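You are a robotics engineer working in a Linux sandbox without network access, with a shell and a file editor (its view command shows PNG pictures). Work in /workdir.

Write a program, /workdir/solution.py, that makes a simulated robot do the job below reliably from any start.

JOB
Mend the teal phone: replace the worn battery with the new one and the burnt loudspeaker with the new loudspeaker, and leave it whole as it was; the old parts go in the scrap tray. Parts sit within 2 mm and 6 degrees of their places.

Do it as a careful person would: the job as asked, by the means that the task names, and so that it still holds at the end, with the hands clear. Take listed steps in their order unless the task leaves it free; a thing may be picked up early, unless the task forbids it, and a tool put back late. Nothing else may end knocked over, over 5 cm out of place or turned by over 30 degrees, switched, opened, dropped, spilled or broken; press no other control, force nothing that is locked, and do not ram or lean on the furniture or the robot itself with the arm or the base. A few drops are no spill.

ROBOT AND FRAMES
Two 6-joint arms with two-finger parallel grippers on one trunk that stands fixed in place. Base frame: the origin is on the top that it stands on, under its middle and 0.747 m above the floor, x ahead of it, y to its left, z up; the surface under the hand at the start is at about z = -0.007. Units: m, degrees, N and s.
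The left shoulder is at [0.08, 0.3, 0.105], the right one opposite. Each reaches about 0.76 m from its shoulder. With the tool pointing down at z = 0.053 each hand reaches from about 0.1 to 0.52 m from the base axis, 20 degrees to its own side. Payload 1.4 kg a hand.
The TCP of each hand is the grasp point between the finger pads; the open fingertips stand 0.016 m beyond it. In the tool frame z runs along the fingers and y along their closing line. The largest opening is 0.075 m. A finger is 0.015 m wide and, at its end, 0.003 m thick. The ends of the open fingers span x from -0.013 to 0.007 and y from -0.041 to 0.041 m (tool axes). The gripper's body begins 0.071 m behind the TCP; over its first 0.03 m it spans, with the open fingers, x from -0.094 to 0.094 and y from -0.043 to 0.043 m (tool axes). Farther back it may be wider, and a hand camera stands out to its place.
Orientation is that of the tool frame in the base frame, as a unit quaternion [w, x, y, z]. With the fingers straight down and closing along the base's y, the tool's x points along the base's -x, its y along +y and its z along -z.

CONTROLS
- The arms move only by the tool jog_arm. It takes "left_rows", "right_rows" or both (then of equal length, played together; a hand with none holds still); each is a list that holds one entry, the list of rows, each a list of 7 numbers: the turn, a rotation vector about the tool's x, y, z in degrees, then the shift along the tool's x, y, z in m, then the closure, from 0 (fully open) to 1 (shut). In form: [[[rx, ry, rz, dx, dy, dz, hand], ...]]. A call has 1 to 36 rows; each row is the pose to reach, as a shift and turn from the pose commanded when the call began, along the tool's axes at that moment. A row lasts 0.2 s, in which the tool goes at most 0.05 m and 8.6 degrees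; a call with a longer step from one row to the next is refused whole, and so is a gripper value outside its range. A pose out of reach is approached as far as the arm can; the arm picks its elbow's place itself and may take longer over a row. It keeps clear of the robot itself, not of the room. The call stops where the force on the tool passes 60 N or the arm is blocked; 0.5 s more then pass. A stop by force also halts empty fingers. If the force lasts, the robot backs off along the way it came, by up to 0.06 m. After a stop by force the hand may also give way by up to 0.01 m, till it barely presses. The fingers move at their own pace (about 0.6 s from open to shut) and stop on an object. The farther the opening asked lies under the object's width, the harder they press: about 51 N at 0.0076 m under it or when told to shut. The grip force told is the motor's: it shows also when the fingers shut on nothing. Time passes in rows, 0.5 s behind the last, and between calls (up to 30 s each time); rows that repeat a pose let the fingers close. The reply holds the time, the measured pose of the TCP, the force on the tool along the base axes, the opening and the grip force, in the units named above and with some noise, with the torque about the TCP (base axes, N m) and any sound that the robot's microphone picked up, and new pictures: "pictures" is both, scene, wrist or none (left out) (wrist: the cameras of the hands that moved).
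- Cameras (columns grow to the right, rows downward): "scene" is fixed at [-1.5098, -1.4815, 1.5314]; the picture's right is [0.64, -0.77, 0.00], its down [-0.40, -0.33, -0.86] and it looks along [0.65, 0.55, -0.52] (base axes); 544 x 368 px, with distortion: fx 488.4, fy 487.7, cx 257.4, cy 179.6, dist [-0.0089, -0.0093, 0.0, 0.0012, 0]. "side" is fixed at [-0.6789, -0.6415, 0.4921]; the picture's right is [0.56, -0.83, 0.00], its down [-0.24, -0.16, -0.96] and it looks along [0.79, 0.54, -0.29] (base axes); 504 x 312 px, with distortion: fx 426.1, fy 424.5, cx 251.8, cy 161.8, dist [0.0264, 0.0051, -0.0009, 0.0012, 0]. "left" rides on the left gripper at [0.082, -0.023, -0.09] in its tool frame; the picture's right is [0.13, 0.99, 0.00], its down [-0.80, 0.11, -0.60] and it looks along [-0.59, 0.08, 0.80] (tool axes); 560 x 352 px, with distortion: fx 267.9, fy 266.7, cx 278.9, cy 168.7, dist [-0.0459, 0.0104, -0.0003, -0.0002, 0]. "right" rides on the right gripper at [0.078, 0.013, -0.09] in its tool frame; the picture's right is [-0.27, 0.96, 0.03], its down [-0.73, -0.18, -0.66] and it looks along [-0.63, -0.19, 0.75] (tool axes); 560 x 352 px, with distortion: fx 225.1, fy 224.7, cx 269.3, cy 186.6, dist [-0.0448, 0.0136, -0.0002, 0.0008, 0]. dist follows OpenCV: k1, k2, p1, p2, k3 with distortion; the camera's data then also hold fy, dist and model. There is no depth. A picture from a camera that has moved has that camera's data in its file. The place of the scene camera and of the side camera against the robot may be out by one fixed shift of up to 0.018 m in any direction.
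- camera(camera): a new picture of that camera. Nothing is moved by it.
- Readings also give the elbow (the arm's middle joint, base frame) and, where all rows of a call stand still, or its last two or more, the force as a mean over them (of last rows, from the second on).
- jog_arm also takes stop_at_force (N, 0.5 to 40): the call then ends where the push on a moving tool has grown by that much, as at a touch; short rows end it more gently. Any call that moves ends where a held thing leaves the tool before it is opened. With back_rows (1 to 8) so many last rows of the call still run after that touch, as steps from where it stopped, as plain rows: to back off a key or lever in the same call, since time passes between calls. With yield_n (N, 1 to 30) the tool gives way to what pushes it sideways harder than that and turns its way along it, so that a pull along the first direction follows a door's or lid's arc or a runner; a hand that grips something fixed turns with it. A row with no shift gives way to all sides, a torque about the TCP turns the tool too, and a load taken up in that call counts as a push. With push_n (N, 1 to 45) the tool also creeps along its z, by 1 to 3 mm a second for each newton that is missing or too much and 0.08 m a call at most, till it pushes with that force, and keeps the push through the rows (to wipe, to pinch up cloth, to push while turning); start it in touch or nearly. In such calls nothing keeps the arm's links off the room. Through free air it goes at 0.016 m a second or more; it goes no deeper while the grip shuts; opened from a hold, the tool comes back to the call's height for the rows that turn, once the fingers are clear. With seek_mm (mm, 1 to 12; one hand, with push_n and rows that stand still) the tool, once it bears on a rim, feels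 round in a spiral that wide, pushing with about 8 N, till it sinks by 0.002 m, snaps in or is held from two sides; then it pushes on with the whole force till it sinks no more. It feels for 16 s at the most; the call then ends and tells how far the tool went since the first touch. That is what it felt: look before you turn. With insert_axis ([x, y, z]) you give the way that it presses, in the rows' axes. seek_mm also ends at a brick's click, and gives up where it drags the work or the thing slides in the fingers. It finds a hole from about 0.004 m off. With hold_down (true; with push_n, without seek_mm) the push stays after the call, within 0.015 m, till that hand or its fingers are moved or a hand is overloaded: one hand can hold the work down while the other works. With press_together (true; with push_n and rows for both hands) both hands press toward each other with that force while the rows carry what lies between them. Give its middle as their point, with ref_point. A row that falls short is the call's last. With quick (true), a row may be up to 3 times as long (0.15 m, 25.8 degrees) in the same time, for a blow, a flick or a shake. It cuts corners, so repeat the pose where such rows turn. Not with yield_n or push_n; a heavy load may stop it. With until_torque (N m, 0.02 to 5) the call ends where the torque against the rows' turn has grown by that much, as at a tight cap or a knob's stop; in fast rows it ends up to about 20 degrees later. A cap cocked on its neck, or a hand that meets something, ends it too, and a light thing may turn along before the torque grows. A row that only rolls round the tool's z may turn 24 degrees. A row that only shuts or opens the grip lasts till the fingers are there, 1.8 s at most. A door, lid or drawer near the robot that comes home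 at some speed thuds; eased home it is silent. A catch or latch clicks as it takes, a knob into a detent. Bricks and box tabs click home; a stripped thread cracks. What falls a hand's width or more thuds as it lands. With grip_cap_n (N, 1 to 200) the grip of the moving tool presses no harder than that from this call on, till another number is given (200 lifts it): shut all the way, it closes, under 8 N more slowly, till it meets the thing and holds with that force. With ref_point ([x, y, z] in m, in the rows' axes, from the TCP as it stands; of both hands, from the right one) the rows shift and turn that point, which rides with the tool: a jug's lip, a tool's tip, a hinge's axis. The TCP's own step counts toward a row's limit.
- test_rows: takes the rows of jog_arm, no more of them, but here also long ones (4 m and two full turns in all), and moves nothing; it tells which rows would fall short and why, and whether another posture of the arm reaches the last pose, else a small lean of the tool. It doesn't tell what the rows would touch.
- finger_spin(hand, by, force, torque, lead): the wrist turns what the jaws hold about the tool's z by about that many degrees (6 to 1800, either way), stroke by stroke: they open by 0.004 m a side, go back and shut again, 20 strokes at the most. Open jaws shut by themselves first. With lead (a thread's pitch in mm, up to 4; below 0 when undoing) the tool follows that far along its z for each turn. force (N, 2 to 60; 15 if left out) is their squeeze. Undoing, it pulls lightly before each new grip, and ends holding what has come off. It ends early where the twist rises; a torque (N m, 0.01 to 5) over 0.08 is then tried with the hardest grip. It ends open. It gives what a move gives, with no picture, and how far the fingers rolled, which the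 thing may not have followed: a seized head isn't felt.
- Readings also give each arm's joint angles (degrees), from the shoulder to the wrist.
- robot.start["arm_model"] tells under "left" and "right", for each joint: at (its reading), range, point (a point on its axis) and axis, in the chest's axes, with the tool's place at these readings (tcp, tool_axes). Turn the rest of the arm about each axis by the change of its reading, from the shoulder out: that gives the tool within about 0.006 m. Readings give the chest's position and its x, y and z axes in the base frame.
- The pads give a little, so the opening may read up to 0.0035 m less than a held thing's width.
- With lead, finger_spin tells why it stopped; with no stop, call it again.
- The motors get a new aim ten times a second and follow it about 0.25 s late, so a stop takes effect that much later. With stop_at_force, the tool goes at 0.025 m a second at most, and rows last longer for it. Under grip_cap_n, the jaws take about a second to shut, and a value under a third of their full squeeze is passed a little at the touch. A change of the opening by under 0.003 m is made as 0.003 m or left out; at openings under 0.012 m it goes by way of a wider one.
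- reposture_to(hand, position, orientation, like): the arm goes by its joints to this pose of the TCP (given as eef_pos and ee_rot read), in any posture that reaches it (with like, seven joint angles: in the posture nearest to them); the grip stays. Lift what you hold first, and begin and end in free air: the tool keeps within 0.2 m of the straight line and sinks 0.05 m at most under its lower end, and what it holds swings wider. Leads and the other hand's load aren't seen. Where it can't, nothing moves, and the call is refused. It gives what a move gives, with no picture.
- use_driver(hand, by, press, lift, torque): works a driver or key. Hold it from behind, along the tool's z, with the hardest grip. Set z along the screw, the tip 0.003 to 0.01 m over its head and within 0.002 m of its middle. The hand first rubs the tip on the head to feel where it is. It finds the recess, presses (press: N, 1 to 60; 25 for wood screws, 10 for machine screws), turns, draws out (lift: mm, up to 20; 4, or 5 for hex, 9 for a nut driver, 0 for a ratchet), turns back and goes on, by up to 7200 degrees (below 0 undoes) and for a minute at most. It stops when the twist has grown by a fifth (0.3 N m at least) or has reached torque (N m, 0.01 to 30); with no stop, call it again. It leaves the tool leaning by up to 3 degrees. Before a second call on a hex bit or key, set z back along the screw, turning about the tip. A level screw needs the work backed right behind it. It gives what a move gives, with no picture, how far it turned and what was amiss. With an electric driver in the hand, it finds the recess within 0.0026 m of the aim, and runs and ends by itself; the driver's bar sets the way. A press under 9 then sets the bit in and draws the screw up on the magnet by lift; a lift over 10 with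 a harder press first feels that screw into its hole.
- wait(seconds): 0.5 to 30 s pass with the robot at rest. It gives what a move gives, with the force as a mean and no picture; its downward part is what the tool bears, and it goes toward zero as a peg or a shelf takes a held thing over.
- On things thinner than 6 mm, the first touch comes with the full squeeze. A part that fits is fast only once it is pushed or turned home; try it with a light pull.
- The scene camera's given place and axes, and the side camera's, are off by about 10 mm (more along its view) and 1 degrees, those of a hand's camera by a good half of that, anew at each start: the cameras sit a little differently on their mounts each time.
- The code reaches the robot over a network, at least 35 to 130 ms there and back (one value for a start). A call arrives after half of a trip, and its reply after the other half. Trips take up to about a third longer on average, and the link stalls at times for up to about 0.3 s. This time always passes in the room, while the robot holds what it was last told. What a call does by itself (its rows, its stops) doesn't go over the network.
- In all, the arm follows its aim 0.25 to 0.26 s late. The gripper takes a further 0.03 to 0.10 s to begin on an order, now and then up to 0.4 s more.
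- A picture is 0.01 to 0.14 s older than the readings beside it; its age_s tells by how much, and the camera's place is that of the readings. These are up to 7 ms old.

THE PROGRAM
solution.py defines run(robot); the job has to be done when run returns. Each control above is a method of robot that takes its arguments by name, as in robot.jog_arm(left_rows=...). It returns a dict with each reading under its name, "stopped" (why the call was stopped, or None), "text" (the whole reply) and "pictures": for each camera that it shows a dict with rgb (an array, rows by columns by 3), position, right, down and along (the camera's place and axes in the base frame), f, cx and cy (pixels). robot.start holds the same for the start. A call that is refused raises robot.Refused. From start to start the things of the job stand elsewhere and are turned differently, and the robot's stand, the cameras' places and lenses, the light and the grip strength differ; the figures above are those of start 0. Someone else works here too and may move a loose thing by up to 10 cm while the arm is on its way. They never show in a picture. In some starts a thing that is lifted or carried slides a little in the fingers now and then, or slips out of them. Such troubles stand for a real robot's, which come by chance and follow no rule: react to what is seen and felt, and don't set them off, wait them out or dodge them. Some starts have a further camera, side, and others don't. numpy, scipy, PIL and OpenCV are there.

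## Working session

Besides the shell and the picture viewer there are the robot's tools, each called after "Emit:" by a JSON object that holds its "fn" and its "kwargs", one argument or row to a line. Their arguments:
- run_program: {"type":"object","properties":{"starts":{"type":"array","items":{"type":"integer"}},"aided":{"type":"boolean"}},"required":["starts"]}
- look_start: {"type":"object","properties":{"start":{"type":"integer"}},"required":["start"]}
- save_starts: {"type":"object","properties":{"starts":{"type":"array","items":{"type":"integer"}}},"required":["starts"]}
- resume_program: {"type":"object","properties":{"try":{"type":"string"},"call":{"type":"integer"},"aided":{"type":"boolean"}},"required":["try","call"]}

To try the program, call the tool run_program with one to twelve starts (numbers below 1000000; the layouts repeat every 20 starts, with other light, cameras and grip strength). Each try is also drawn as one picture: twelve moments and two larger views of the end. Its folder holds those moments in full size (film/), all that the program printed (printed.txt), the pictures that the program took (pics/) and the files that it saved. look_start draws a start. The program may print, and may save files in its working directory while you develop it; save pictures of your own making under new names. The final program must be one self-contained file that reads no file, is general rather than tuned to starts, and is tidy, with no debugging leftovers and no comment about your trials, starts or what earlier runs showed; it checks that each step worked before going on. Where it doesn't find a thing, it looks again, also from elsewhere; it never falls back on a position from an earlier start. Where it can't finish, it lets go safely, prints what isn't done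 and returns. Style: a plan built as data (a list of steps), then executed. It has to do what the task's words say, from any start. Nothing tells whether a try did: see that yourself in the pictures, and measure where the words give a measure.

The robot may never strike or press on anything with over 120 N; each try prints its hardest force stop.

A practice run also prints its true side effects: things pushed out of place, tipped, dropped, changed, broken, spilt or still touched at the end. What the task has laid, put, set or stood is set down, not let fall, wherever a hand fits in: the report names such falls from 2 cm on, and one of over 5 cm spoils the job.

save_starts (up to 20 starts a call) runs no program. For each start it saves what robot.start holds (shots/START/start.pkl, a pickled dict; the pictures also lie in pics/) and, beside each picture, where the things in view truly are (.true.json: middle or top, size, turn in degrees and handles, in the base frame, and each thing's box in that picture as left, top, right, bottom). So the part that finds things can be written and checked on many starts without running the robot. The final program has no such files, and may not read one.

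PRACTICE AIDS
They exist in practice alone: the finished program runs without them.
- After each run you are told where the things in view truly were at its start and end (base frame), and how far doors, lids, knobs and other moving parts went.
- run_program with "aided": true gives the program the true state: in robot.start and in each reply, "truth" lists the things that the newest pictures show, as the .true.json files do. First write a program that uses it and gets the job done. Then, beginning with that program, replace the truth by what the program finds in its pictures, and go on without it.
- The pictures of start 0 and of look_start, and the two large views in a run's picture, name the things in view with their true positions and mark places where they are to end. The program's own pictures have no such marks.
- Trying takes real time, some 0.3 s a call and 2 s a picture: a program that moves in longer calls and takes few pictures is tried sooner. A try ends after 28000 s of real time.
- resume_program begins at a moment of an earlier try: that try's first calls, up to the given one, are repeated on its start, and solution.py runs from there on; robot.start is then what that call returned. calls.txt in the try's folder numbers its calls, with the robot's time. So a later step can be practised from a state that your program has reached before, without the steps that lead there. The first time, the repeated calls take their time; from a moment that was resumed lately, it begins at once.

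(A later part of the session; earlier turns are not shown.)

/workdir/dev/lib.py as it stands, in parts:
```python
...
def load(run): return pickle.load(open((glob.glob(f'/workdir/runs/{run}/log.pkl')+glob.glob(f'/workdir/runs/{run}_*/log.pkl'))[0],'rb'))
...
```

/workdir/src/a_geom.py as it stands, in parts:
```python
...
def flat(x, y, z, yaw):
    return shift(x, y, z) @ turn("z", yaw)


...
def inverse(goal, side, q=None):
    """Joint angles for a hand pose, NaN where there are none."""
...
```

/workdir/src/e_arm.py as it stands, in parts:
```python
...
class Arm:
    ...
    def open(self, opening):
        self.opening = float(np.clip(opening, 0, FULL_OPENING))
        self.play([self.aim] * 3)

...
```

```bash
cd /workdir; cat src/e_arm.py src/f_world.py src/g_motion.py
```

```text
# --------------------------------------------------------------------------------------------- arm

FULL_OPENING = 75.2
STIFFNESS = np.array([1.4, 1.4, 1.4, 0.175, 0.175, 0.175])  # N m per degree
FRICTION = np.array([0.4, 1.3, 1.1, 1.2, 0.9, 0.9])  # how far an aim has to lead its joint
SAG = np.array([0.05, 0.3, 0.12, 0, 0.05, 0])  # where a joint rests against its aim
BACKLASH = np.array([0.2, 0, 0, 0, 0, 0])
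FLEX = np.array([0, 0.06, 0.07, 0.2, 0.17, 0.09])  # share of the lead that the links give behind the motors
SHAKE = np.array([0.72, 1.8, -1.25, 1.8, 1.2, 1.2])  # swing of the aims that overcomes the friction
SCATTER = np.array([0.1, 0.06, 0.08, 0.06, 0.05, 0.05])
RINGING = np.array([1, -1, 1, -1, 1, -1, 0.7, -0.4, 0])


class Arm:
    """Drives one arm by joint aims and keeps its latest readings."""

    def __init__(self, robot, name):
        self.robot, self.name, self.side = robot, name, 1 if name == "left" else -1
        self.sounds, self.opening, self.links = "", FULL_OPENING, np.zeros(6)
        self.threshold = {way: FRICTION.copy() for way in (1, -1)}
        self.read(robot.start)
        self.aim = self.angles.copy()

    def read(self, reply):
        """Joint angles, refined by the pose of the tool, which is read more finely."""
        def reading(key):
            return np.array(reply[f"{self.name}_{key}"], float)

        tool = shift(*1000 * reading("eef_pos"))
        tool[:3, :3] = Rotation.from_quat(np.roll(reading("ee_rot"), -1)).as_matrix()
        angles = np.delete(reading("joint angles"), 2)
        hand, J = forward(angles, self.side)
        weighted = J.T * [0.1, 0.1, 0.1, 0.5, 0.5, 0.5]
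        self.angles = angles + np.linalg.solve(weighted @ J + np.eye(6), weighted @ pose_error(tool @ TCP_TO_HAND, hand))
        self.links = np.clip(self.links, self.angles - BACKLASH, self.angles + BACKLASH)
        self.gap, self.force = 1000 * reading("finger_gap"), reading("wrist_force")
        self.sounds += str(reply.get("heard") or "")

    @property
    def bent(self):
        return self.links + 0.45 * np.tanh(FLEX * (self.angles - self.aim) / 0.45)

    def tool(self, angles):
        return forward(angles, self.side)[0] @ inv(TCP_TO_HAND)

    def play(self, aims):
        """Plays joint aims, five a second; tells whether they all ran."""
        for first in range(0, len(aims), 36):
            chunk = aims[first:first + 36]
            steps = [untwist(inv(self.tool(self.aim)) @ self.tool(aim)) for aim in chunk]
            rows = [np.r_[step[3:], step[:3] / 1000, 1 - self.opening / FULL_OPENING].tolist() for step in steps]
            reply = self.robot.jog_arm(**{f"{self.name}_rows": [rows]}, quick=True)
            self.read(reply)
            self.aim = np.array(chunk[-1])
            trace("play", self, reply, rows=len(rows))  # DEV
            if reply["stopped"] or any("out of reach" in key for key in reply):
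                self.reset_aim()
                return False
        return True

    def reset_aim(self):
        """Makes the commanded pose a known one again after a call that was cut short."""
        self.aim = np.clip(self.angles - SAG, JOINT_LOW, JOINT_HIGH)
        tool = self.tool(self.aim)
        self.read(self.robot.reposture_to(
            hand=self.name, position=(tool[:3, 3] / 1000).tolist(), like=np.insert(self.aim, 2, 0).tolist(),
            orientation=np.roll(Rotation.from_matrix(tool[:3, :3]).as_quat(), 1).tolist()))
        trace("reset", self, {})  # DEV

    def open(self, opening):
        self.opening = float(np.clip(opening, 0, FULL_OPENING))
        self.play([self.aim] * 3)

    def follow(self, path):
        """Moves through joint angles, each aim leading its joint by the friction."""
        ways = np.clip(np.diff([self.angles, *path], axis=0) * len(path) / 0.15, -1, 1)
        aims = np.array(path) + ways * (FRICTION + BACKLASH) - SAG
        return self.play([self.angles + 0.8 * ways[0] * FRICTION - SAG, *aims, aims[-1], aims[-1], path[-1] - SAG])

    def shake(self, rest, swing, lead=0):
        """Frees the joints by a small vibration, off centre by lead, that dies away at rest."""
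        return self.play(rest - SAG + np.outer(RINGING, swing * SHAKE) + np.outer(RINGING != 0, lead))

    def settle(self, goal, tolerance):
        """Eases the hand to within a tolerance of its pose at goal, by those joints that add the least scatter."""
        J = forward(goal, self.side)[1] / np.array(tolerance)[:, None]

        def outlook(used):
            step = np.linalg.lstsq(J * used, J @ error, rcond=None)[0] * used
            scatter = (J * J).sum(0) @ (used * SCATTER ** 2 + (0.1 * step) ** 2)
            return norm(J @ (error - step)) ** 2 + scatter * min(1, attempt / 3), used, step

        for attempt in range(10):
            error = goal - self.bent
            print("      settle", f2(J @ error * tolerance), "|", f2(error))  # DEV
            if abs(J @ error).max() < 1:
                return
            self.tap(min(map(outlook, list(product((0, 1), repeat=6))[1:]))[2])

    def tap(self, step):
        """Inches joints on by short pulses; learns from the outcome what it takes to break each one free."""
        ways, start = np.sign(step) * (abs(step) > 0.03), self.angles
        step = ways ** 2 * (self.links + step + ways * BACKLASH - start)
        peak = step + np.where(ways > 0, self.threshold[1], self.threshold[-1]) * ways
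        self.play([start - SAG + lead for lead in (peak, step) * 3])
        LOG[-1].update(used=ways != 0, step=step, peak=peak, got=self.angles - start)  # DEV
        for way, threshold in self.threshold.items():
            short = (start + step - self.angles) * way * (ways == way)
            threshold[:] = np.clip(threshold + np.clip(short / (1 + abs(step)), -0.2, 0.2), 0.5 * FRICTION, 2 * FRICTION)


# ------------------------------------------------------------------------------------------- world

PLAY = np.array([0.22, 0.1, 0.1, 0.2, 0.2, 0.15])
FIT_NOISE = [0.05, 0.05, 0.1, 0.15, 0.15, 0.05, 0.3]
GOOD_SCORE = 0.42
CELL = 4
MAT, DARK, BRIGHT, RED = range(4)


class Bench:
    """A map of what the bench shows from above: bare mat, dark things, bright things and the red tray."""

    def __init__(self, z):
        self.points = bench_points(CELL, z)
        self.votes = np.zeros(self.points.shape[:2] + (4,), np.float32)

    def kinds(self, view, camera, before):
        image, shown = view.colours_at(apply(inv(camera), self.points), before)
        mat = norm(image / (norm(image, axis=2, keepdims=True) + 1) - view.mat / norm(view.mat), axis=2) < 0.13
        red = image[..., 0] > 1.8 * image[..., 1:].max(2)
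        bright = image.mean(2) > 0.65 * np.percentile(view.image.mean(2), 99)
        return np.eye(4)[np.select([mat, red, bright], [MAT, RED, BRIGHT], DARK)] * shown[..., None]

    def add(self, view, camera, before):
        distance = norm(self.points - camera[:3, 3], axis=2, keepdims=True)
        self.votes += self.kinds(view, camera, before) * (distance < 620) * (300 / distance) ** 4

    def share(self, kind):
        return self.votes[..., kind] / (self.votes.sum(2) + 1e-6)

    def at(self, grid, points):
        return nearest(grid, (points[..., :2] - self.points[0, 0, :2]) / CELL)

    def peaks(self, grid, count):
        grid, found = np.float32(grid), []
        for _ in range(count):
            column, row = cv2.minMaxLoc(grid)[3]
            found.append(self.points[row, column, :2].astype(float))
            cv2.circle(grid, (column, row), 80 // CELL, -1, -1)
        return found


def depth_in(mask):
    """How far each cell of the map lies inside a mask."""
    return CELL * cv2.distanceTransform(np.uint8(mask), cv2.DIST_L2, 5)


class World:
    """What is known of the things and the hands, kept up by the hand cameras."""

    def __init__(self, robot):
        self.robot, self.belief = robot, Belief()
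        self.arms = [Arm(robot, "left"), Arm(robot, "right")]
        self.seated = ["worn battery", "burnt speaker", "upper cover", "lower cover", "shell"]
        self.loose, self.held, self.last_angles = set(), {}, {arm.name: arm.angles for arm in self.arms}
        self.belief.define("scale", lambda _: np.zeros(1), [2.6])
        self.belief.define("table", lambda _: np.array([-6.0]), [5])
        for arm in self.arms:
            picture = robot.start["pictures"][arm.name]
            camera = shift(*1000 * np.array(picture["position"]))
            camera[:3, :3] = Rotation.from_matrix(np.c_[picture["right"], picture["down"], picture["along"]]).as_matrix()
            self.belief.define(arm.name + " mount", lambda _: inv(forward(arm.angles, arm.side)[0]) @ camera,
                               [4, 4, 6, 0.4, 0.4, 0.4])
            self.belief.define(arm.name + " offset", lambda _: np.zeros(6), [1.2, 1.5, 2, 3, 2.5, 2.5])
            self.belief.define(arm.name + " play", lambda _: np.zeros(6), PLAY)

    @property
    def size(self):
        return 1 + self.belief.values["scale"][0] / 100

    @property
    def table(self):
        return self.belief.values["table"][0]

    def offset(self, arm, values=None):
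        values = values or self.belief.values
        return values[arm.name + " offset"] + values[arm.name + " play"]

    def hand(self, arm, values=None):
        return forward(arm.bent + self.offset(arm, values), arm.side)[0]

    def camera(self, arm, values=None):
        return self.hand(arm, values) @ (values or self.belief.values)[arm.name + " mount"]

    def seat(self, part, values=None):
        values = values or self.belief.values
        return values["phone"] @ shift(*apply(zoom(values["scale"][0]), SEATS[part]))

    def pose(self, thing, values=None):
        values = values or self.belief.values
        if thing in self.seated:
            return self.seat(thing, values)
        for arm in self.arms:
            if self.held.get(arm.name) == thing:
                return self.hand(arm, values) @ values[thing]
        return values[thing]

    def faces(self, thing):
        if thing != "phone":
            return drawing(thing)
        parts = sorted(self.seated, key=lambda part: SEATS[part][2])
        return drawing("holder") + drawing("frame") + [
            face for part in parts for face in placed(drawing(part), shift(*SEATS[part]))]

    def picture(self, arm):
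        """Takes a picture; the arm's play is known the less the farther it has moved since the last one."""
        kept = np.exp(-(abs(arm.angles - self.last_angles[arm.name]).max() + 3) / 40)
        self.belief.define(arm.name + " play", lambda values: kept * values[arm.name + " play"],
                           PLAY * np.sqrt(1 - kept ** 2))
        self.last_angles[arm.name] = arm.angles
        reply = self.robot.camera(camera=arm.name)
        trace("picture", arm, reply, world=self)  # DEV
        return View(reply["pictures"][arm.name])

    def layers(self, arm, thing):
        """The faces behind a thing and before it, in camera axes."""
        to_camera, scale = inv(self.camera(arm)), zoom(self.belief.values["scale"][0])
        things = {thing, "phone", self.held.get(arm.name, thing), *self.loose}
        order = sorted(things, key=lambda name: self.pose(name)[2, 3] - 15 * (name == "phone"))
        drawn = [placed(self.faces(name), to_camera @ self.pose(name) @ scale) for name in order]
        drawn.append(placed(finger_faces(arm.gap), to_camera @ self.hand(arm)))
        return sum(drawn[:order.index(thing)], []), sum(drawn[order.index(thing) + 1:], [])

    def in_hand(self, arm):
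        """The faces of the fingers and of what they hold, in camera axes."""
        values, part = self.belief.values, self.held.get(arm.name)
        faces = placed(drawing(part), values[part] @ zoom(values["scale"][0])) if part else []
        return placed(faces + finger_faces(arm.gap), inv(values[arm.name + " mount"]))

    def see_fingers(self, arm, view):
        def seen(values):
            return np.r_[untwist(mount @ inv(values[arm.name + " mount"])), 0]

        mount, noise = self.belief.values[arm.name + " mount"], [0.2, 0.1, 0.2, 0.1, 0.1, 0.1, 0.01]
        found = fit(view, [], finger_faces(arm.gap), [], inv(mount), 0, self.belief.spread(seen, noise))
        trace("fit", arm, None, thing="fingers", fit=found)  # DEV
        if found.score > GOOD_SCORE:
            self.belief.update(seen, noise, found.change, found.covariance)
        return found.score > GOOD_SCORE

    def match(self, arm, view, thing):
        """Fits a thing's drawing to the picture and takes the outcome in; gives the score."""
        def seen(values):
            return np.r_[untwist(inv(self.camera(arm, values) @ pose) @ self.pose(thing, values)), values["scale"] - scale]

        pose, scale = inv(self.camera(arm)) @ self.pose(thing), self.belief.values["scale"][0]
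        behind, before = self.layers(arm, thing)
        found = fit(view, behind, self.faces(thing), before, pose, scale, self.belief.spread(seen, FIT_NOISE))
        trace("fit", arm, None, thing=thing, fit=found)  # DEV
        self.belief.update(seen, FIT_NOISE, found.change, found.covariance)
        return found.score * min(1, found.share / (0.15 if thing == "phone" else 0.6))

    def best_match(self, arm, view, thing, guesses, enough=1.0):
        """Matches a thing after each guess (a change of the belief) and keeps the best outcome if it is good."""
        start, best, best_score = self.belief, self.belief, GOOD_SCORE
        for guess in guesses:
            self.belief = deepcopy(start)
            guess()
            score = self.match(arm, view, thing)
            if score > best_score + 0.01:
                best, best_score = self.belief, score
            if score > enough:
                break
        self.belief = best
        return best is not start

    def spot(self, arm, view, thing, heights, allowed):
        """Looks for a thing anywhere in a picture, with its top near one of the heights over the bench."""
        def suppose(place):
            def level(values):
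                camera = self.camera(arm, values)
                ray, z = camera[:3, :3] @ seen[:3, 3], values["table"][0] + height * (1 + values["scale"][0] / 100)
                return flat(*camera[:3, 3] + ray * (z - camera[2, 3]) / ray[2], heading(camera @ seen))

            seen, height = inv(self.camera(arm)) @ place, place[2, 3] - self.table
            return lambda: self.belief.define(thing, level, [8, 8, 0.4, 0.2, 0.2, 7] if thing == "phone" else [5, 5, 7, 2, 2, 7])

        name = "shell" if thing == "phone" else thing
        places = [place @ turn("z", yaw) for height in heights for place in
                  likely_places(view, self.camera(arm), name, self.table + height, self.in_hand(arm), allowed)
                  for yaw in (0, 180)]
        return self.best_match(arm, view, thing, [suppose(place) for place in places])

    def see(self, arm, view, thing):
        """Follows a thing in a picture; where it matches badly, the thing or the arm may have shifted."""
        def loosened(amount):
            if thing == "phone":
                return lambda: self.belief.loosen(arm.name + " play", amount * PLAY)
            tilt = 0.2 if thing in self.loose else 1.5
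            return lambda: self.belief.loosen(thing, amount * np.array([1, 1, 0.3, 0.2, tilt, 1]))

        return self.best_match(arm, view, thing, [loosened(0.2), loosened(4)], enough=0.55)

    def look(self, arm, *things):
        view = self.picture(arm)
        return all([self.see(arm, view, thing) for thing in things])


# ------------------------------------------------------------------------------------------ motion

WRIST = np.array([44, 0, 181.5])


def within_limits(q):
    return bool(np.all((q > JOINT_LOW) & (q < JOINT_HIGH)))


def angles_for(world, arm, pose):
    """The joint readings at which the hand is at a pose."""
    return inverse(pose, arm.side) - world.offset(arm)


def line(arm, start, end, pace):
    """Joint angles that take the wrist along a straight line, pace millimetres a row."""
    a, b = forward(start, arm.side)[0], forward(end, arm.side)[0]
    rows, path = int(max(norm(b[:3, 3] - a[:3, 3]) / pace, abs(end - start).max() / 8)) + 1, []
    for t in np.arange(1, rows + 1) / rows:
        q = start + t * (end - start)
        T = forward(q, arm.side)[0]
        straight = inverse(shift(*apply(a + t * (b - a), WRIST) - apply(T, WRIST)) @ T, arm.side, q)
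        path.append(np.clip(q if np.isnan(straight).any() else straight, JOINT_LOW, JOINT_HIGH))
    return path


def move(world, arm, *poses, pace=30):
    path = [arm.angles]
    for pose in poses:
        q = angles_for(world, arm, pose)
        assert not np.isnan(q).any(), pose
        path += line(arm, path[-1], q, pace)
    return arm.follow(path[1:])


def post(arm, bearing):
    """A high pose near the shoulder, turned outward by bearing."""
    return shift(60, 300 * arm.side) @ turn("z", bearing * arm.side) @ shift(170, 0, 135)


def lookout(world, arm, xy, height=105):
    """A pose from which the camera sees a place on the bench, or None."""
    bearing = np.degrees(np.arctan2(xy[1] - 300 * arm.side, xy[0] - 60))
    for pitch in (0, 8, 16, 24):
        pose = flat(*xy, world.table + height, 0.6 * bearing) @ shift(-20 - 3 * pitch) @ turn("y", -pitch)
        if within_limits(angles_for(world, arm, pose)):
            return pose
    return None
```

```bash
cd /workdir; cat dev/lib.py solution.py dev/v.py; cat lay.py
```

```text
import glob,pickle,sys,time,copy,os
for f in sorted(glob.glob('/workdir/src/[a-z]_*.py')): exec(compile(open(f).read(),f,'exec'))
np.set_printoptions(suppress=True,linewidth=200,precision=2)
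f2=lambda a:' '.join('%6.2f'%x for x in a)
f1=lambda a:' '.join('%.1f'%x for x in a)
LOG=[];CALLS=[0];QUIET=[False];WORLD=[None]
def snapshot(w):
    d={k:v for k,v in w.__dict__.items() if k not in('robot','arms')}
    return pickle.dumps((d,[{k:v for k,v in a.__dict__.items() if k!='robot'} for a in w.arms]))
def restore(s,robot=None):
    d,arms=pickle.loads(s);w=World.__new__(World);w.__dict__.update(d);w.robot=robot;w.arms=[]
    for a in arms: x=Arm.__new__(Arm);x.__dict__.update(a);x.robot=robot;w.arms.append(x)
    return w
def trace(kind,arm,reply,**k):
    if kind=='fit':
        r=k['fit']
        if not QUIET[0]: print('      fit %-13s'%k['thing'],f2(r.change),'score %.2f share %.2f'%(r.score,r.share))
        return
    CALLS[0]+=1;e=dict(kind=kind,call=CALLS[0],arm=arm.name,q=arm.angles.copy(),aim=arm.aim.copy(),gap=float(arm.gap),o=reply)
    if kind=='picture':
        WORLD[0]=k['world'];e['world']=snapshot(k['world']);print('   #%d picture %s'%(CALLS[0],arm.name))
    else:
        extra={k:v for k,v in reply.items() if not k.startswith(('left_','right_','chest','time','text','truth','pict')) and 'allow' not in k and v is not None}
        print('   #%d %s %s n%d t%.0f'%(CALLS[0],kind,arm.name[0],k.get('rows',0),reply.get('time_s',0)),'p',f1(forward(arm.angles,arm.side)[0][:3,3]),'| dq',f1(arm.angles-arm.aim),'| F',f1(arm.force),'| gap %.1f'%arm.gap,extra or '')
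    LOG.append(e)
def dump():
    if WORLD[0]: LOG.append(dict(kind='end',call=CALLS[0],world=snapshot(WORLD[0])))
    pickle.dump(LOG,open('log.pkl','wb'))
def load(run): return pickle.load(open((glob.glob(f'/workdir/runs/{run}/log.pkl')+glob.glob(f'/workdir/runs/{run}_*/log.pkl'))[0],'rb'))
def shots(run):
    for e in load(run):
        if e['kind']=='picture':
            w=restore(e['world']);yield e,w,[a for a in w.arms if a.name==e['arm']][0],View(e['o']['pictures'][e['arm']])
def overlay(view,sc=3,both=True):
    sk,off,sure,res=view.last;(x,y),(h,w)=sk.corner,sk.image.shape[:2]
    up=lambda im:cv2.resize((255*(np.clip(im[...,::-1],0,255)/255.)**.65).astype(np.uint8),None,fx=sc,fy=sc,interpolation=cv2.INTER_CUBIC)
    im=up(view.image[y:y+h,x:x+w])
    for p,s,r in zip(sk.uv-sk.corner,sure/sk.weights,res):
        cv2.circle(im,tuple(np.round(((p+.5)*sc-.5)*16).astype(int)),18,(0,255,0) if s>.2 and abs(r)<.4 else (0,0,255) if s>.2 else (255,0,255),-1,cv2.LINE_AA,4)
    return np.hstack([im[::-1,::-1],up(sk.recoloured())[::-1,::-1]]) if both else im[::-1,::-1]
def tile(ims,cols,out='/workdir/pics/m.png'):
    rows=[]
    for i in range(0,len(ims),cols):
        r=ims[i:i+cols];H=max(a.shape[0] for a in r);rows.append(np.hstack([np.pad(a,((0,H-a.shape[0]),(0,2),(0,0))) for a in r]))
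    W=max(a.shape[1] for a in rows);cv2.imwrite(out,np.vstack([np.pad(a,((0,2),(0,W-a.shape[1]),(0,0))) for a in rows]))
def logged(main):
    def run(robot):
        import contextlib,traceback
        with open('trace.txt','w') as f, contextlib.redirect_stdout(f):
            try: main(robot)
            except BaseException: traceback.print_exc(file=f);raise
            finally: dump()
    return run
def orthoimg(v,A,s,hx,hy,k,z=0,before=[]):
    X,Y=np.meshgrid(np.arange(hx,-hx,-1/k),np.arange(hy,-hy,-1/k),indexing='ij')
    return v.colours_at(apply(A,np.stack([X,Y,0*X+z],-1)*s),before)
def gridded(im,hx,hy,k,step=5,gam=.75):
    im=np.ascontiguousarray(np.uint8(255*(np.clip(im[...,::-1],0,255)/255)**gam))
    for x in range(-int(hx//step)*step,int(hx)+1,step): r=int((hx-x)*k);cv2.line(im,(0,r),(8,r),(0,255,255));cv2.putText(im,str(x),(9,r+4),0,.35,(0,255,255))
    for y in range(-int(hy//step)*step,int(hy)+1,step): c=int((hy-y)*k);cv2.line(im,(c,0),(c,8),(0,255,255));cv2.putText(im,str(y),(c-8,19),0,.35,(0,255,255))
    return im
import sys;sys.path.insert(0,'/workdir/dev')
from lib import *
@logged
def run(robot):
    w=World(robot);L,R=w.arms;B=Bench(w.table+10)
    for a in(L,R):
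        move(w,a,post(a,0));w.see_fingers(a,w.picture(a));a.open(50)
        for b in(-65,-35,25):
            move(w,a,post(a,b));v=w.picture(a);B.add(v,w.camera(a),w.in_hand(a))
        w.see_fingers(a,v);a.open(75)
    x,y=B.points[...,0],B.points[...,1]
    xy=B.peaks(blur(B.share(DARK)-B.share(BRIGHT),30/CELL)*(abs(x-320)<150)*(abs(y)<250),1)[0];print('phone guess',xy)
    a=L if xy[1]>0 else R
    move(w,a,lookout(w,a,xy));v=w.picture(a)
    assert w.spot(a,v,'phone',[40.5],lambda p:norm(p[...,:2]-xy,axis=-1)<90)
    def rep(): print('STATE phone',f1(untwist(w.pose('phone'))),'scale %.3f table %.1f'%(w.size,w.table),'off',f2(w.belief.values[a.name+' offset']),'play',f2(w.belief.values[a.name+' play']))
    rep()
    for T in(flat(10,0,40,0),flat(-10,0,25,-60*a.side),flat(0,0,15,0)):
        move(w,a,w.pose('phone')@T);w.look(a,'phone');rep()
    rng=np.random.default_rng(0)
    for i in range(14):
        T=w.pose('phone')@flat(*rng.uniform(-2,2,3)+[0,0,12],rng.uniform(-1,1));n=CALLS[0]
        a.settle(angles_for(w,a,T),[.3,.3,.5,.6,.6,.3]);e0=pose_error(T,w.hand(a));n=CALLS[0]-n;w.look(a,'phone')
        print('RESULT',n,f2(e0),'|',f2(pose_error(T,w.hand(a))))
    rep()
# v.py cols scale run:call,call,... [crop=x0,y0,x1,y1]
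from lib import *
cols,sc=int(sys.argv[1]),float(sys.argv[2]);ims=[];crop=None
for a in sys.argv[3:]:
    if a.startswith('crop='): crop=list(map(int,a[5:].split(',')));continue
    run,cs=a.split(':');P=[e for e in load(run) if e['kind']=='picture']
    for c in map(int,cs.split(',')):
        e=min(P,key=lambda e:abs(e['call']-c));im=e['o']['pictures'][e['arm']]['rgb'][::-1,::-1,::-1]
        if crop: im=im[crop[1]:crop[3],crop[0]:crop[2]]
        im=cv2.resize((255*(im/255.)**.75).astype(np.uint8),None,fx=sc,fy=sc,interpolation=cv2.INTER_CUBIC if sc>=1 else cv2.INTER_AREA)
        cv2.putText(im,f"{run} #{e['call']} {e['arm'][0]}",(3,14),0,0.45,(0,255,255),1);ims.append(im)
tile(ims,cols)
import json,glob,pickle,numpy as np
import sys
for s in map(int,sys.argv[1:]):
    fs=glob.glob(f'shots/{s}/pics/*.true.json')
    T={}
    for f in fs:
        for t in json.load(open(f))['things']:
            T[(t['name'],tuple(t.get('centre',t.get('top'))))]=t
    print('==',s)
    for (n,c),t in sorted(T.items()):
        if n in('scrap','shell carton'):continue
        print('  ',n,c,t['size'],t['yaw'],t.get('foot_top_z'),{k:v for k,v in t.items() if k not in('name','centre','size','yaw','foot_top_z','box','tilt')})
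    try:
        d=pickle.load(open(f'shots/{s}/start.pkl','rb'))
        print('  ',d['left_eef_pos'],d['right_eef_pos'],[(k,v['rgb'].shape[:2],v['f']) for k,v in d['pictures'].items()])
    except Exception as e: print(e)
```

```bash
cd /workdir; python3 lay.py 0 1 2 | cut -c1-200; ls runs | tail -30; ls start0/pics; ls runs/020*; cat runs/020*/printed.txt | head
```

```text
== 0
   air duster can (0.584, -0.496, 0.083) [0.056, 0.056, 0.181] -68.0 [-0.007, 0.174] {}
   back shell (0.35, 0.038, 0.029) [0.062, 0.131, 0.008] -100.0 [0.025, 0.034] {}
   battery (0.287, 0.245, 0.007) [0.05, 0.063, 0.004] 127.0 [0.005, 0.009] {}
   leaflet (0.602, -0.088, 0.116) [0.388, 0.178, 0.245] -100.0 [-0.007, 0.238] {}
   parts rest (0.295, 0.216, -0.001) [0.13, 0.1, 0.012] -71.0 [-0.007, 0.005] {}
   phone frame (0.35, 0.038, 0.026) [0.062, 0.131, 0.005] -100.0 [0.024, 0.028] {}
   scrap tray (0.313, -0.282, 0.006) [0.151, 0.118, 0.027] -97.0 [-0.007, 0.02] {}
   [0.3996, 0.2922, 0.1176] [0.4001, -0.2923, 0.122] [('scene', (368, 544), 488.4), ('right', (352, 560), 225.1), ('left', (352, 560), 267.9), ('side', (312, 504), 426.1)]
== 1
   air duster can (0.653, -0.549, 0.085) [0.051, 0.051, 0.173] -44.0 [-0.002, 0.171] {}
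   back shell (0.359, -0.029, 0.036) [0.064, 0.136, 0.009] -87.0 [0.032, 0.04] {}
   battery (0.454, 0.221, 0.013) [0.052, 0.066, 0.004] -79.0 [0.011, 0.015] {}
   leaflet (0.584, -0.111, 0.125) [0.401, 0.184, 0.253] -90.0 [-0.002, 0.252] {}
   loudspeaker (0.461, 0.158, 0.013) [0.022, 0.014, 0.004] -87.0 [0.011, 0.015] {}
   parts rest (0.455, 0.193, 0.005) [0.134, 0.094, 0.013] -82.0 [-0.002, 0.011] {}
   phone frame (0.359, -0.029, 0.033) [0.064, 0.136, 0.005] -87.0 [0.03, 0.035] {}
   scrap tray (0.387, -0.347, 0.01) [0.16, 0.119, 0.024] -80.0 [-0.002, 0.022] {}
   [0.3997, 0.2925, 0.1095] [0.4005, -0.2922, 0.1218] [('scene', (368, 544), 498.2), ('right', (352, 560), 232.1), ('left', (352, 560), 245.7), ('side', (312, 504), 421.9)]
== 2
   air duster can (0.725, -0.353, 0.088) [0.05, 0.05, 0.192] -66.0 [-0.008, 0.184] {}
   back shell (0.337, 0.072, 0.029) [0.062, 0.132, 0.008] -77.0 [0.024, 0.033] {}
   battery (0.295, 0.229, 0.007) [0.05, 0.064, 0.004] -76.0 [0.005, 0.009] {}
   leaflet (0.515, 0.185, 0.131) [0.44, 0.202, 0.278] -78.0 [-0.008, 0.269] {}
   loudspeaker (0.298, 0.168, 0.007) [0.021, 0.014, 0.004] -78.0 [0.005, 0.009] {}
   parts rest (0.296, 0.204, -0.002) [0.13, 0.094, 0.013] -77.0 [-0.008, 0.005] {}
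   phone frame (0.337, 0.072, 0.025) [0.062, 0.132, 0.005] -77.0 [0.023, 0.028] {}
   scrap tray (0.414, -0.232, 0.003) [0.158, 0.122, 0.023] -60.0 [-0.008, 0.015] {}
   [0.3886, 0.2199, 0.1394] [0.4009, -0.2925, 0.1218] [('scene', (368, 544), 469.3), ('right', (352, 560), 242.8), ('left', (352, 560), 206.0), ('side', (312, 504), 426.1)]
002_start1
003_start0
005_start0
007_start0
008_start0
009_start0
010_start0
011_start0
012_start0
013_start0
014_start0
015_start0
016_start0
016_start1
016_start2
017_start0
017_start1
017_start13
017_start2
017_start6
017_start9
018_start1
018_start13
018_start2
019_start13
019_start2
020_start13
020_start2
000_left.json
000_left.png
000_right.json
000_right.png
000_scene.json
000_scene.png
000_side.json
000_side.png
runs/020_start13:
calls.txt
film
film.png
log.pkl
pics
printed.txt
solution.py
trace.txt

runs/020_start2:
calls.txt
film
film.png
log.pkl
pics
printed.txt
solution.py
trace.txt
```

View /workdir/start0/pics/000_side.png

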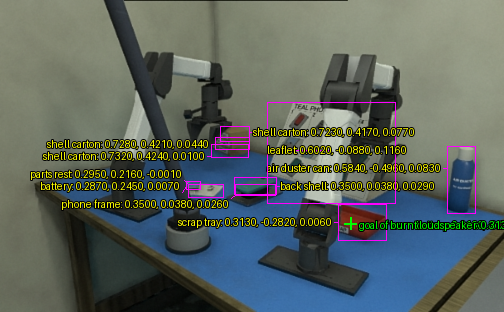

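```bash
cd /workdir/dev; cat exp0.py | head -100
```

```text
import sys;sys.path.insert(0,'/workdir/dev')
from vis0 import *
DB=np.array([0.45,1.4,1.0,1.3,0.9,0.95]);CB=np.array([0.45,0,0,0.2,0.15,0.12])
W=pose(Rz(-10),(350,38,33.5))
def FK(q,s=1):
    p,R=fk(q,s);return pose(R,p*1e3)
def IK(T,q,s=1): return ik(T[:3,3]/1e3,T[:3,:3],s,q)
f2=lambda a:' '.join('%6.2f'%x for x in a)
class X(Arm):
    off=np.array([-0.37,1.77,-2.0,2.7,1.75,0]);shell=True
    def true_q(s): return s.q+s.off+CB*np.clip(s.q-s.cq,-DB*1.2,DB*1.2)
    def tool(s): return FK(s.true_q(),s.s)
    def play(s,*a,**k):
        o=Arm.play(s,*a,**k);LOG[-1].update(off=s.off.copy(),g=s.g,M=getattr(s,'M',None));return o
    def view(s,tag=''):
        v=View(s.shot(tag)['pictures'][s.n],s.q,s.s);LOG[-1].update(off=s.off.copy(),g=s.g,M=getattr(s,'M',None),tq=s.true_q());return v
    def resume(s,run,call):
        e=pickle.load(open(f'/workdir/runs/{run}/log.pkl','rb'))[call];s.cq=e['cq'];s.off=e['off'];s.g=e['g'];s.M=e['M']
    def calib(s):
        v=View(s.r.start['pictures'][s.n],s.q,s.s);x,d=fit_mount(v,FV,s.gap*1e3);s.M=twist(x)@inv(v.mount)
    def move(s,T,v=30,g=None,tag='',hold=0,**k):
        T0=s.tool();r=rv(T[:3,:3]@T0[:3,:3].T);d=T[:3,3]-T0[:3,3];n=max(1,int(np.ceil(max(np.linalg.norm(d)/v,np.linalg.norm(r)/5))))
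        q=s.true_q();lead=s.cq-(q-s.off);qs=[]
        for i in range(n):
            t=(i+1)/n;q2=IK(pose(Rot.from_rotvec(r*t,degrees=True).as_matrix()@T0[:3,:3],T0[:3,3]+d*t),q,s.s)
            lead=DB*(1+CB)*np.clip((q2-q)*n/0.12,-1,1)
            if i==0: qs.append(q-s.off+lead*0.7)
            q=q2;qs.append(q-s.off+lead);assert qs[-1][3]<88
        o=s.play(qs+[qs[-1]]*hold,g,tag,**k);print('    err',f2(s.tool()[:3,3]-T[:3,3]),'|',f2(s.true_q()-q));return o
    def look(s,tag='look',span=0):
        v=s.view(tag);A=s.M@inv(s.tool())@W;m=finger_mask(v,s.M,s.gap*1e3);eye=inv(A)[:3,3]
        P,T=rrect(0.2,0,163.3,96,7.8,-34.4,(30,16,3));ok=~hidden(P,eye,(0,0,131,62,8,0,-10),2);S=[(P[ok],T[ok])]
        if s.shell: S+=[rrect(0,0,131,61.3,9,0,(30,14,4)),rrect(54,16.35,15.4,15.2,5,0,(3,3,1))]
        S+=getattr(s,'extra',[])
        P=np.vstack([a for a,b in S]);T=np.vstack([b for a,b in S])
        A=coarse(v,A,P,T,span or 4,1 if span else .5,[-2,0,2],m);ok=~masked(v,m,v.project(tf(A,P)))
        def model(x):
            B=A@twist(x);return tf(B,P[ok]),T[ok]@B[:3,:3].T
        x,d=fit(v,model,np.zeros(6),[3,3,3,.5,.5,.5],[4,3,2,1.5]);A=A@twist(x);Tt=W@inv(A)@s.M
        print('  look',f2(vec(inv(A)@s.M@pose(DOWN))),'| jump',f2(Tt[:3,3]-s.tool()[:3,3]),d['good'].mean().round(2))
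        s.off=s.off+IK(Tt,s.q,s.s)-s.true_q();LOG[-1].update(off=s.off.copy(),A=A);return v
def at(x,y,z,yaw=0,pitch=0,F=W): return F@pose(Rz(yaw)@Ry(pitch)@DOWN,(x,y,z))@pose(p=(0,0,-14))
AM=np.array([0.72,1.8,-1.25,1.8,1.2,1.2]);RD=np.array([0.18,0.55,0.3,0.3,0.35,0.45]);C0=np.array([0,0.4,0.1,0,0,0])
def fine(L,T,n=4,tol=0.4,look=True):
    c=None
    for i in range(n):
        e=IK(T,L.q,L.s)-L.true_q();ep=T[:3,3]-L.tool()[:3,3];print('   fine err',f2(ep),'|',f2(e))
        if abs(ep).max()<tol and i>0: break
        if c is None: c=L.q+e-C0+RD*np.clip(e/0.1,-1,1)
        else:
            c=np.where(e*last>0,c+e,L.q+e-C0+RD*np.clip(e/0.1,-1,1)*0.8)
        last=e
        L.play([c+AM*k for k in(1,-1,1,-1,1,-1,.7,-.4,0)],tag='fine',quick=True)
        if look:L.look()

BAT=rrect(-7.2,0,63,50,1,-2.5,(20,14,0));_k=BAT[0][:,0]<20;BAT=(BAT[0][_k],BAT[1][_k])
def G(mm): return 1-mm/75.2
def pull(L,n=14):
    p,R=fk(L.cq,L.s);z=L.p[2]
    for i in range(n):
        o=L.go(p+[0,0,0.003*(i+1)],tag='pull')
        if L.p[2]>z+0.005:break
def putdown(L,x,y,z=-39):
    L.move(at(x,y,25));L.view();L.move(at(x,y,z+8));L.move(at(x,y,z-2),v=3)
    L.play([L.cq]*2,G(L.gap*1e3+10),'open');L.move(at(x,y,30));L.view()
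INS=[rrect(44.4,-7.2,30,33.6,2,-5.5,(8,8,0)),rrect(43,-8.4,14,19.4,.1,-4.8,(6,6,0)),rrect(-53,13,16,22.4,2,-5.5,(6,8,0))]
def truth(L,names):
    o=L.r.camera(camera=L.n)
    print('   truth',[(t['name'],t.get('centre'),t['yaw'],t.get('tilt'),t.get('foot_top_z')) for t in o['truth'] if t['name'] in names])
KP=np.array([2.2,2.2,1.2,0.55,0.55,0.3])
def press(L,Fs,dz=3,dith=0.7):
    p,R,J,_=fk(L.q,L.s,True);e=np.linalg.solve(J,[0,0,-1e-3,0,0,0])
    c=L.q-C0+RD*np.sign(e)*(abs(e)>0.02)
    for i,F in enumerate(Fs):
        cc=c+e*dz+np.degrees(J[:3].T)@[0,0,-F]/KP
        o=L.play([cc+AM*k*dith for k in(1,-1,1,-1,.7,-.4,0,0)],tag=f'press{F}',quick=True);L.look()
        if o.get('heard'):return True
KP=np.array([1.4,1.4,1.4,0.175,0.175,0.175])
def rel(L,T0): return f2(vec(inv(W)@L.tool()@inv(T0)@W@pose(p=(inv(W)@T0)[:3,3]))-np.r_[(inv(W)@T0)[:3,3],0,0,0])
def press(L,Fs,T0,dz=1.5,dith=0.7):
    p,R,J,_=fk(L.q,L.s,True);e=np.linalg.solve(J,[0,0,-1e-3,0,0,0])
    c=L.q-C0+RD*np.sign(e)*(abs(e)>0.02)
    for i,F in enumerate(Fs):
        cc=c+e*dz+np.degrees(J[:3].T)@[0,0,-F]/KP
        o=L.play([cc+AM*k*dith for k in(1,-1,1,-1,.7,-.4,0,0)],tag=f'press{F}',quick=True);L.look()
        print('## press',F,rel(L,T0),L.f,o.get('heard') or '')
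        if o.get('heard'):break
    L.play([c]*2);return o.get('heard')
def pull(L):
    p,R,J,_=fk(L.q,L.s,True);z=L.p[2];e=np.linalg.solve(J,[0,0,1e-3,0,0,0]);c=L.q-C0
    for F in(2,4,6,8,10,12,14,17,20):
        o=L.play([c+e*6+np.degrees(J[:3].T)@[0,0,F]/KP*[1,1,1,0,0,0]],tag='pull',quick=True)
        if L.p[2]>z+0.003 or o.get('heard'):break
    print('## pull',F,o.get('heard'),f2((L.p-p)*1e3))
```

```bash
cd /workdir/dev; grep -n picture ../runs/020_start13/trace.txt | head -14; python3 v.py 3 0.9 020_start13:2,5,7,9,12,15,17,19,22,24,26,28
```

```text
2:   #2 picture left
6:   #5 picture left
8:   #7 picture left
10:   #9 picture left
14:   #12 picture right
18:   #15 picture right
20:   #17 picture right
22:   #19 picture right
27:   #22 picture right
36:   #24 picture right
40:   #26 picture right
44:   #28 picture right
67:   #39 picture right
90:   #50 picture right
```

View /workdir/pics/m.png

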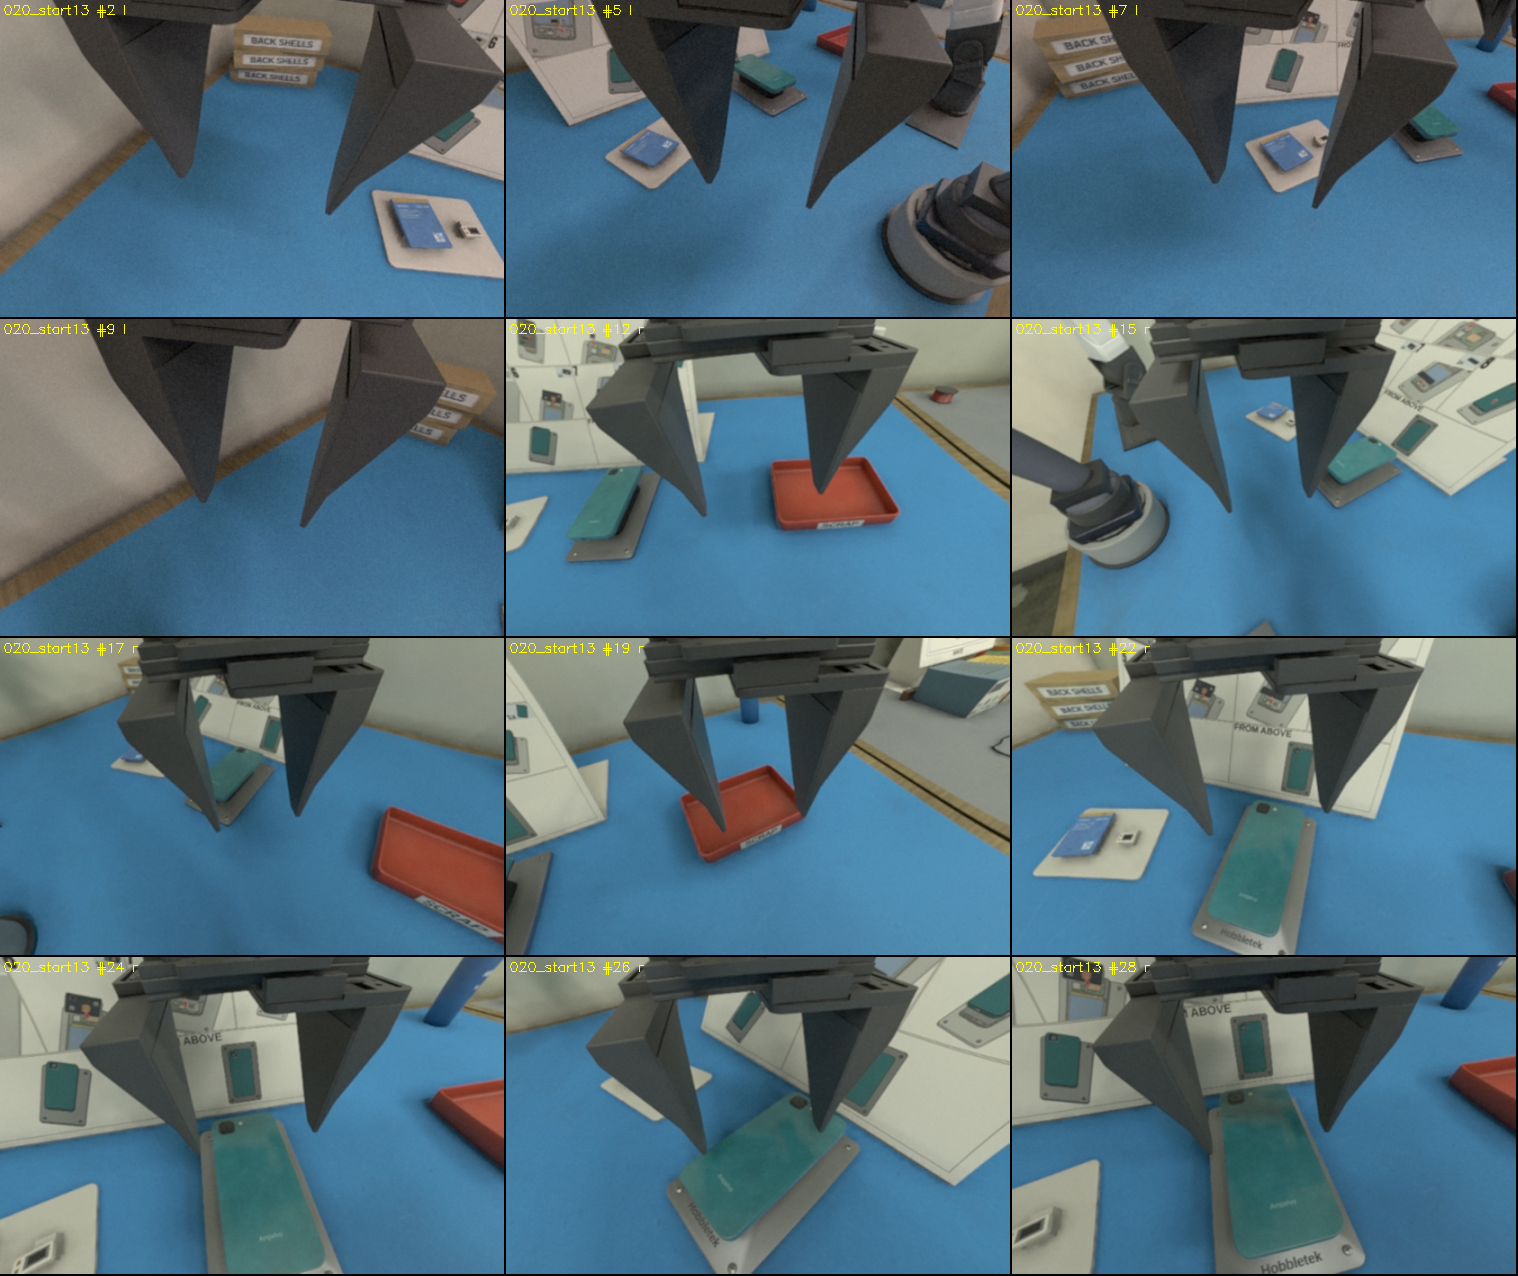

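```bash
cd /workdir/dev; cat > /tmp/r.py <<'E'
import sys;sys.path.insert(0,'/workdir/dev')
from lib import *
d=pickle.load(open('/workdir/shots/0/start.pkl','rb'))
print([j['range'] for j in d['arm_model']['left']['joints']] if 'joints' in d['arm_model']['left'] else d['arm_model']['left'])
t=time.time();n=0
for yaw in(0,60,100):
  for z in(-5,30,55,100):
    print(yaw,z,end=': ')
    for r in(120,150,200,250,300,350,400,450,480,510,540):
        q=inverse(flat(60+r,300,z,yaw),1);n+=1;print('%d:%.0f/%.0f/%.0f'%(r,q[1],q[2],q[3]),end=' ')
    print()
print((time.time()-t)/n)
E
python3 /tmp/r.py; grep -n "STATE\|RESULT" ../runs/020_start13/trace.txt | head -12; sed -n 27,45p ../runs/020_start13/trace.txt | cut -c1-170
```

```text
{'at': [0.66, 24.92, 0.0, 75.8, 79.15, 88.98, 1.18], 'range': [[-148.0, 173.0], [-88.0, 118.0], [0.0, 0.0], [2.0, 175.0], [-88.0, 88.0], [2.0, 178.0], [-118.0, 118.0]], 'point': [[0.06, 0.3, -0.0409], [0.08, 0.2997, 0.0], [0.08, 0.2997, 0.0], [0.1912, 0.2985, 0.2395], [0.4431, 0.2956, 0.2529], [0.4828, 0.2951, 0.1789], [0.4433, 0.295, 0.1436]], 'axis': [[0.0, 0.0, -1.0], [0.0115, 0.9999, 0.0], [0.0, 0.0, 0.0], [0.0115, 0.9999, 0.0], [0.0115, 0.9999, 0.0], [0.9999, -0.0115, 0.0023], [-0.0021, 0.0179, 0.9998]], 'slides': [False, False, False, False, False, False, False], 'tcp': [0.3996, 0.2922, 0.0125], 'tool_axes': [[-1.0, -0.0091, -0.0019], [-0.009, 0.9998, -0.0179], [0.0021, -0.0179, -0.9998]]}
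0 -5: 120:-19/147/52 150:-11/142/49 200:0/132/48 250:11/120/49 300:21/107/52 350:31/92/57 400:42/73/65 450:57/46/77 480:nan/nan/nan 510:nan/nan/nan 540:nan/nan/nan 
0 30: 120:-22/141/61 150:-15/136/59 200:-3/126/57 250:8/115/57 300:18/102/60 350:29/87/64 400:41/67/72 450:59/35/86 480:nan/nan/nan 510:nan/nan/nan 540:nan/nan/nan 
0 55: 120:-24/136/68 150:-16/131/65 200:-5/122/63 250:6/111/63 300:17/98/65 350:28/82/70 400:41/62/77 450:nan/nan/nan 480:nan/nan/nan 510:nan/nan/nan 540:nan/nan/nan 
0 100: 120:-24/126/78 150:-17/121/76 200:-6/113/73 250:5/102/73 300:16/89/75 350:28/73/80 400:42/49/89 450:nan/nan/nan 480:nan/nan/nan 510:nan/nan/nan 540:nan/nan/nan 
60 -5: 120:-24/150/54 150:-16/145/51 200:-4/136/48 250:7/125/49 300:17/112/51 350:27/98/55 400:37/81/61 450:50/59/71 480:61/38/81 510:nan/nan/nan 540:nan/nan/nan 
60 30: 120:-27/143/64 150:-19/139/60 200:-7/130/57 250:4/119/57 300:14/107/59 350:24/93/62 400:36/76/68 450:50/52/78 480:68/18/95 510:nan/nan/nan 540:nan/nan/nan 
60 55: 120:-28/138/70 150:-21/134/67 200:-9/125/63 250:2/115/63 300:13/103/64 350:23/89/68 400:35/71/74 450:51/45/85 480:nan/nan/nan 510:nan/nan/nan 540:nan/nan/nan 
60 100: 120:-28/128/80 150:-21/124/77 200:-10/116/74 250:1/106/73 300:11/94/74 350:23/80/78 400:36/60/84 450:nan/nan/nan 480:nan/nan/nan 510:nan/nan/nan 540:nan/nan/nan 
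100 -5: 120:-32/154/58 150:-23/150/53 200:-10/141/49 250:1/131/48 300:11/120/49 350:21/107/53 400:31/92/57 450:42/73/65 480:50/59/71 510:62/37/81 540:nan/nan/nan 
100 30: 120:-34/147/68 150:-26/143/63 200:-14/135/59 250:-3/126/57 300:8/115/57 350:18/102/60 400:29/86/65 450:41/67/72 480:50/51/79 510:nan/nan/nan 540:nan/nan/nan 
100 55: 120:-35/141/74 150:-27/138/70 200:-15/130/65 250:-4/121/63 300:6/110/63 350:17/98/65 400:28/82/70 450:41/62/77 480:51/44/85 510:nan/nan/nan 540:nan/nan/nan 
100 100: 120:-35/131/84 150:-28/128/80 200:-17/121/76 250:-6/112/73 300:5/102/73 350:16/89/75 400:28/72/80 450:43/49/89 480:nan/nan/nan 510:nan/nan/nan 540:nan/nan/nan 
0.0011809703075524533
34:STATE phone 347.8 -97.7 33.2 0.0 0.0 -8.3 scale 0.994 table -7.1 off  -0.00  -0.43  -0.43   0.72   1.07  -0.00 play  -0.00  -0.00  -0.00   0.00   0.01  -0.00
38:STATE phone 350.5 -96.6 32.0 0.0 -0.0 -7.7 scale 0.993 table -8.2 off  -0.19   0.17  -0.92   0.51   1.16  -0.60 play  -0.16   0.02   0.01  -0.02   0.09   0.00
42:STATE phone 348.1 -97.3 34.1 0.1 0.0 -4.9 scale 0.985 table -5.8 off   0.17   0.30  -1.11   0.84   1.27  -3.16 play   0.00   0.10   0.05   0.03   0.16  -0.05
46:STATE phone 349.7 -98.3 33.1 0.1 0.0 -4.8 scale 0.983 table -6.7 off  -0.14   0.38  -0.96   0.49   1.30  -3.42 play  -0.13   0.01   0.02  -0.06   0.07   0.02
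69:RESULT 10   0.17  -0.22  -0.75  -0.01  -0.10  -0.00 |   0.56  -0.26  -0.43  -0.07  -0.09  -0.13
92:RESULT 10   0.13   0.17   0.62  -0.41  -0.39   0.02 |   0.24  -0.43   0.69  -0.47  -0.33  -0.11
104:RESULT 4   0.05   0.10   0.05  -0.21  -0.26  -0.02 |   0.27   0.18   0.09  -0.22  -0.30  -0.05
114:RESULT 3  -0.30  -0.30  -0.26   0.26   0.42   0.00 |  -0.67   0.54   0.06   0.33   0.41  -0.05
124:RESULT 3  -0.23   0.27  -0.24  -0.14  -0.07  -0.01 |  -0.39   0.08  -0.34  -0.20  -0.01  -0.06
130:RESULT 1  -0.30  -0.17  -0.03  -0.02   0.05  -0.06 |   0.39  -0.04   0.21   0.00  -0.03  -0.23
146:RESULT 6   0.12   0.13   0.25   0.13   0.16   0.12 |  -0.75   0.46   0.18   0.12   0.30   0.11
158:RESULT 4  -0.02   0.08  -0.40   0.01  -0.17   0.03 |   0.60  -0.64  -0.11  -0.02  -0.24  -0.14
   #22 picture right
      fit phone           4.34   1.13  -5.62   0.71   0.84   1.70  -0.65 score 0.72 share 0.98
      fit phone          -4.35  -1.11  -5.64  -0.73  -0.85   1.69  -0.65 score 0.63 share 0.98
      fit phone         -21.23 -14.04 -23.08   0.29  -1.73  -6.02  -2.61 score 0.09 share 0.84
      fit phone          21.58  15.47 -24.48  -1.34   2.50  -5.48  -2.41 score 0.12 share 0.83
      fit phone          -4.50  -2.31   2.09   3.42  -1.69   1.47   0.31 score 0.31 share 0.84
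      fit phone          12.96   2.14  -5.06  -2.27   3.25   1.50  -0.40 score 0.29 share 0.91
STATE phone 347.8 -97.7 33.2 0.0 0.0 -8.3 scale 0.994 table -7.1 off  -0.00  -0.43  -0.43   0.72   1.07  -0.00 play  -0.00  -0.00  -0.00   0.00   0.01  -0.00
   #23 play r n8 t37 p 356.6 -97.0 68.3 | dq -0.0 0.3 0.3 -0.0 0.1 -0.2 | F -1.1 -0.3 -0.2 | gap 75.0 
   #24 picture right
      fit phone          -1.71   2.32   0.90   0.08   0.21   0.33   0.08 score 0.70 share 0.87
STATE phone 350.5 -96.6 32.0 0.0 -0.0 -7.7 scale 0.993 table -8.2 off  -0.19   0.17  -0.92   0.51   1.16  -0.60 play  -0.16   0.02   0.01  -0.02   0.09   0.00
   #25 play r n11 t40 p 335.1 -91.6 53.5 | dq -0.0 0.5 0.0 -0.0 0.1 0.3 | F -0.5 -0.1 -0.9 | gap 75.0 
   #26 picture right
      fit phone          -1.93  -0.63   2.59   0.67  -0.20  -0.16  -0.63 score 0.62 share 0.89
STATE phone 348.1 -97.3 34.1 0.1 0.0 -4.9 scale 0.985 table -5.8 off   0.17   0.30  -1.11   0.84   1.27  -3.16 play   0.00   0.10   0.05   0.03   0.16  -0.05
   #27 play r n11 t44 p 344.6 -93.9 43.8 | dq -0.0 0.6 0.7 -0.3 0.0 -0.2 | F 0.3 0.3 -0.4 | gap 75.0 
   #28 picture right
      fit phone          -1.04   0.96   0.28  -0.13   0.27   0.24  -0.17 score 0.65 share 0.95
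```

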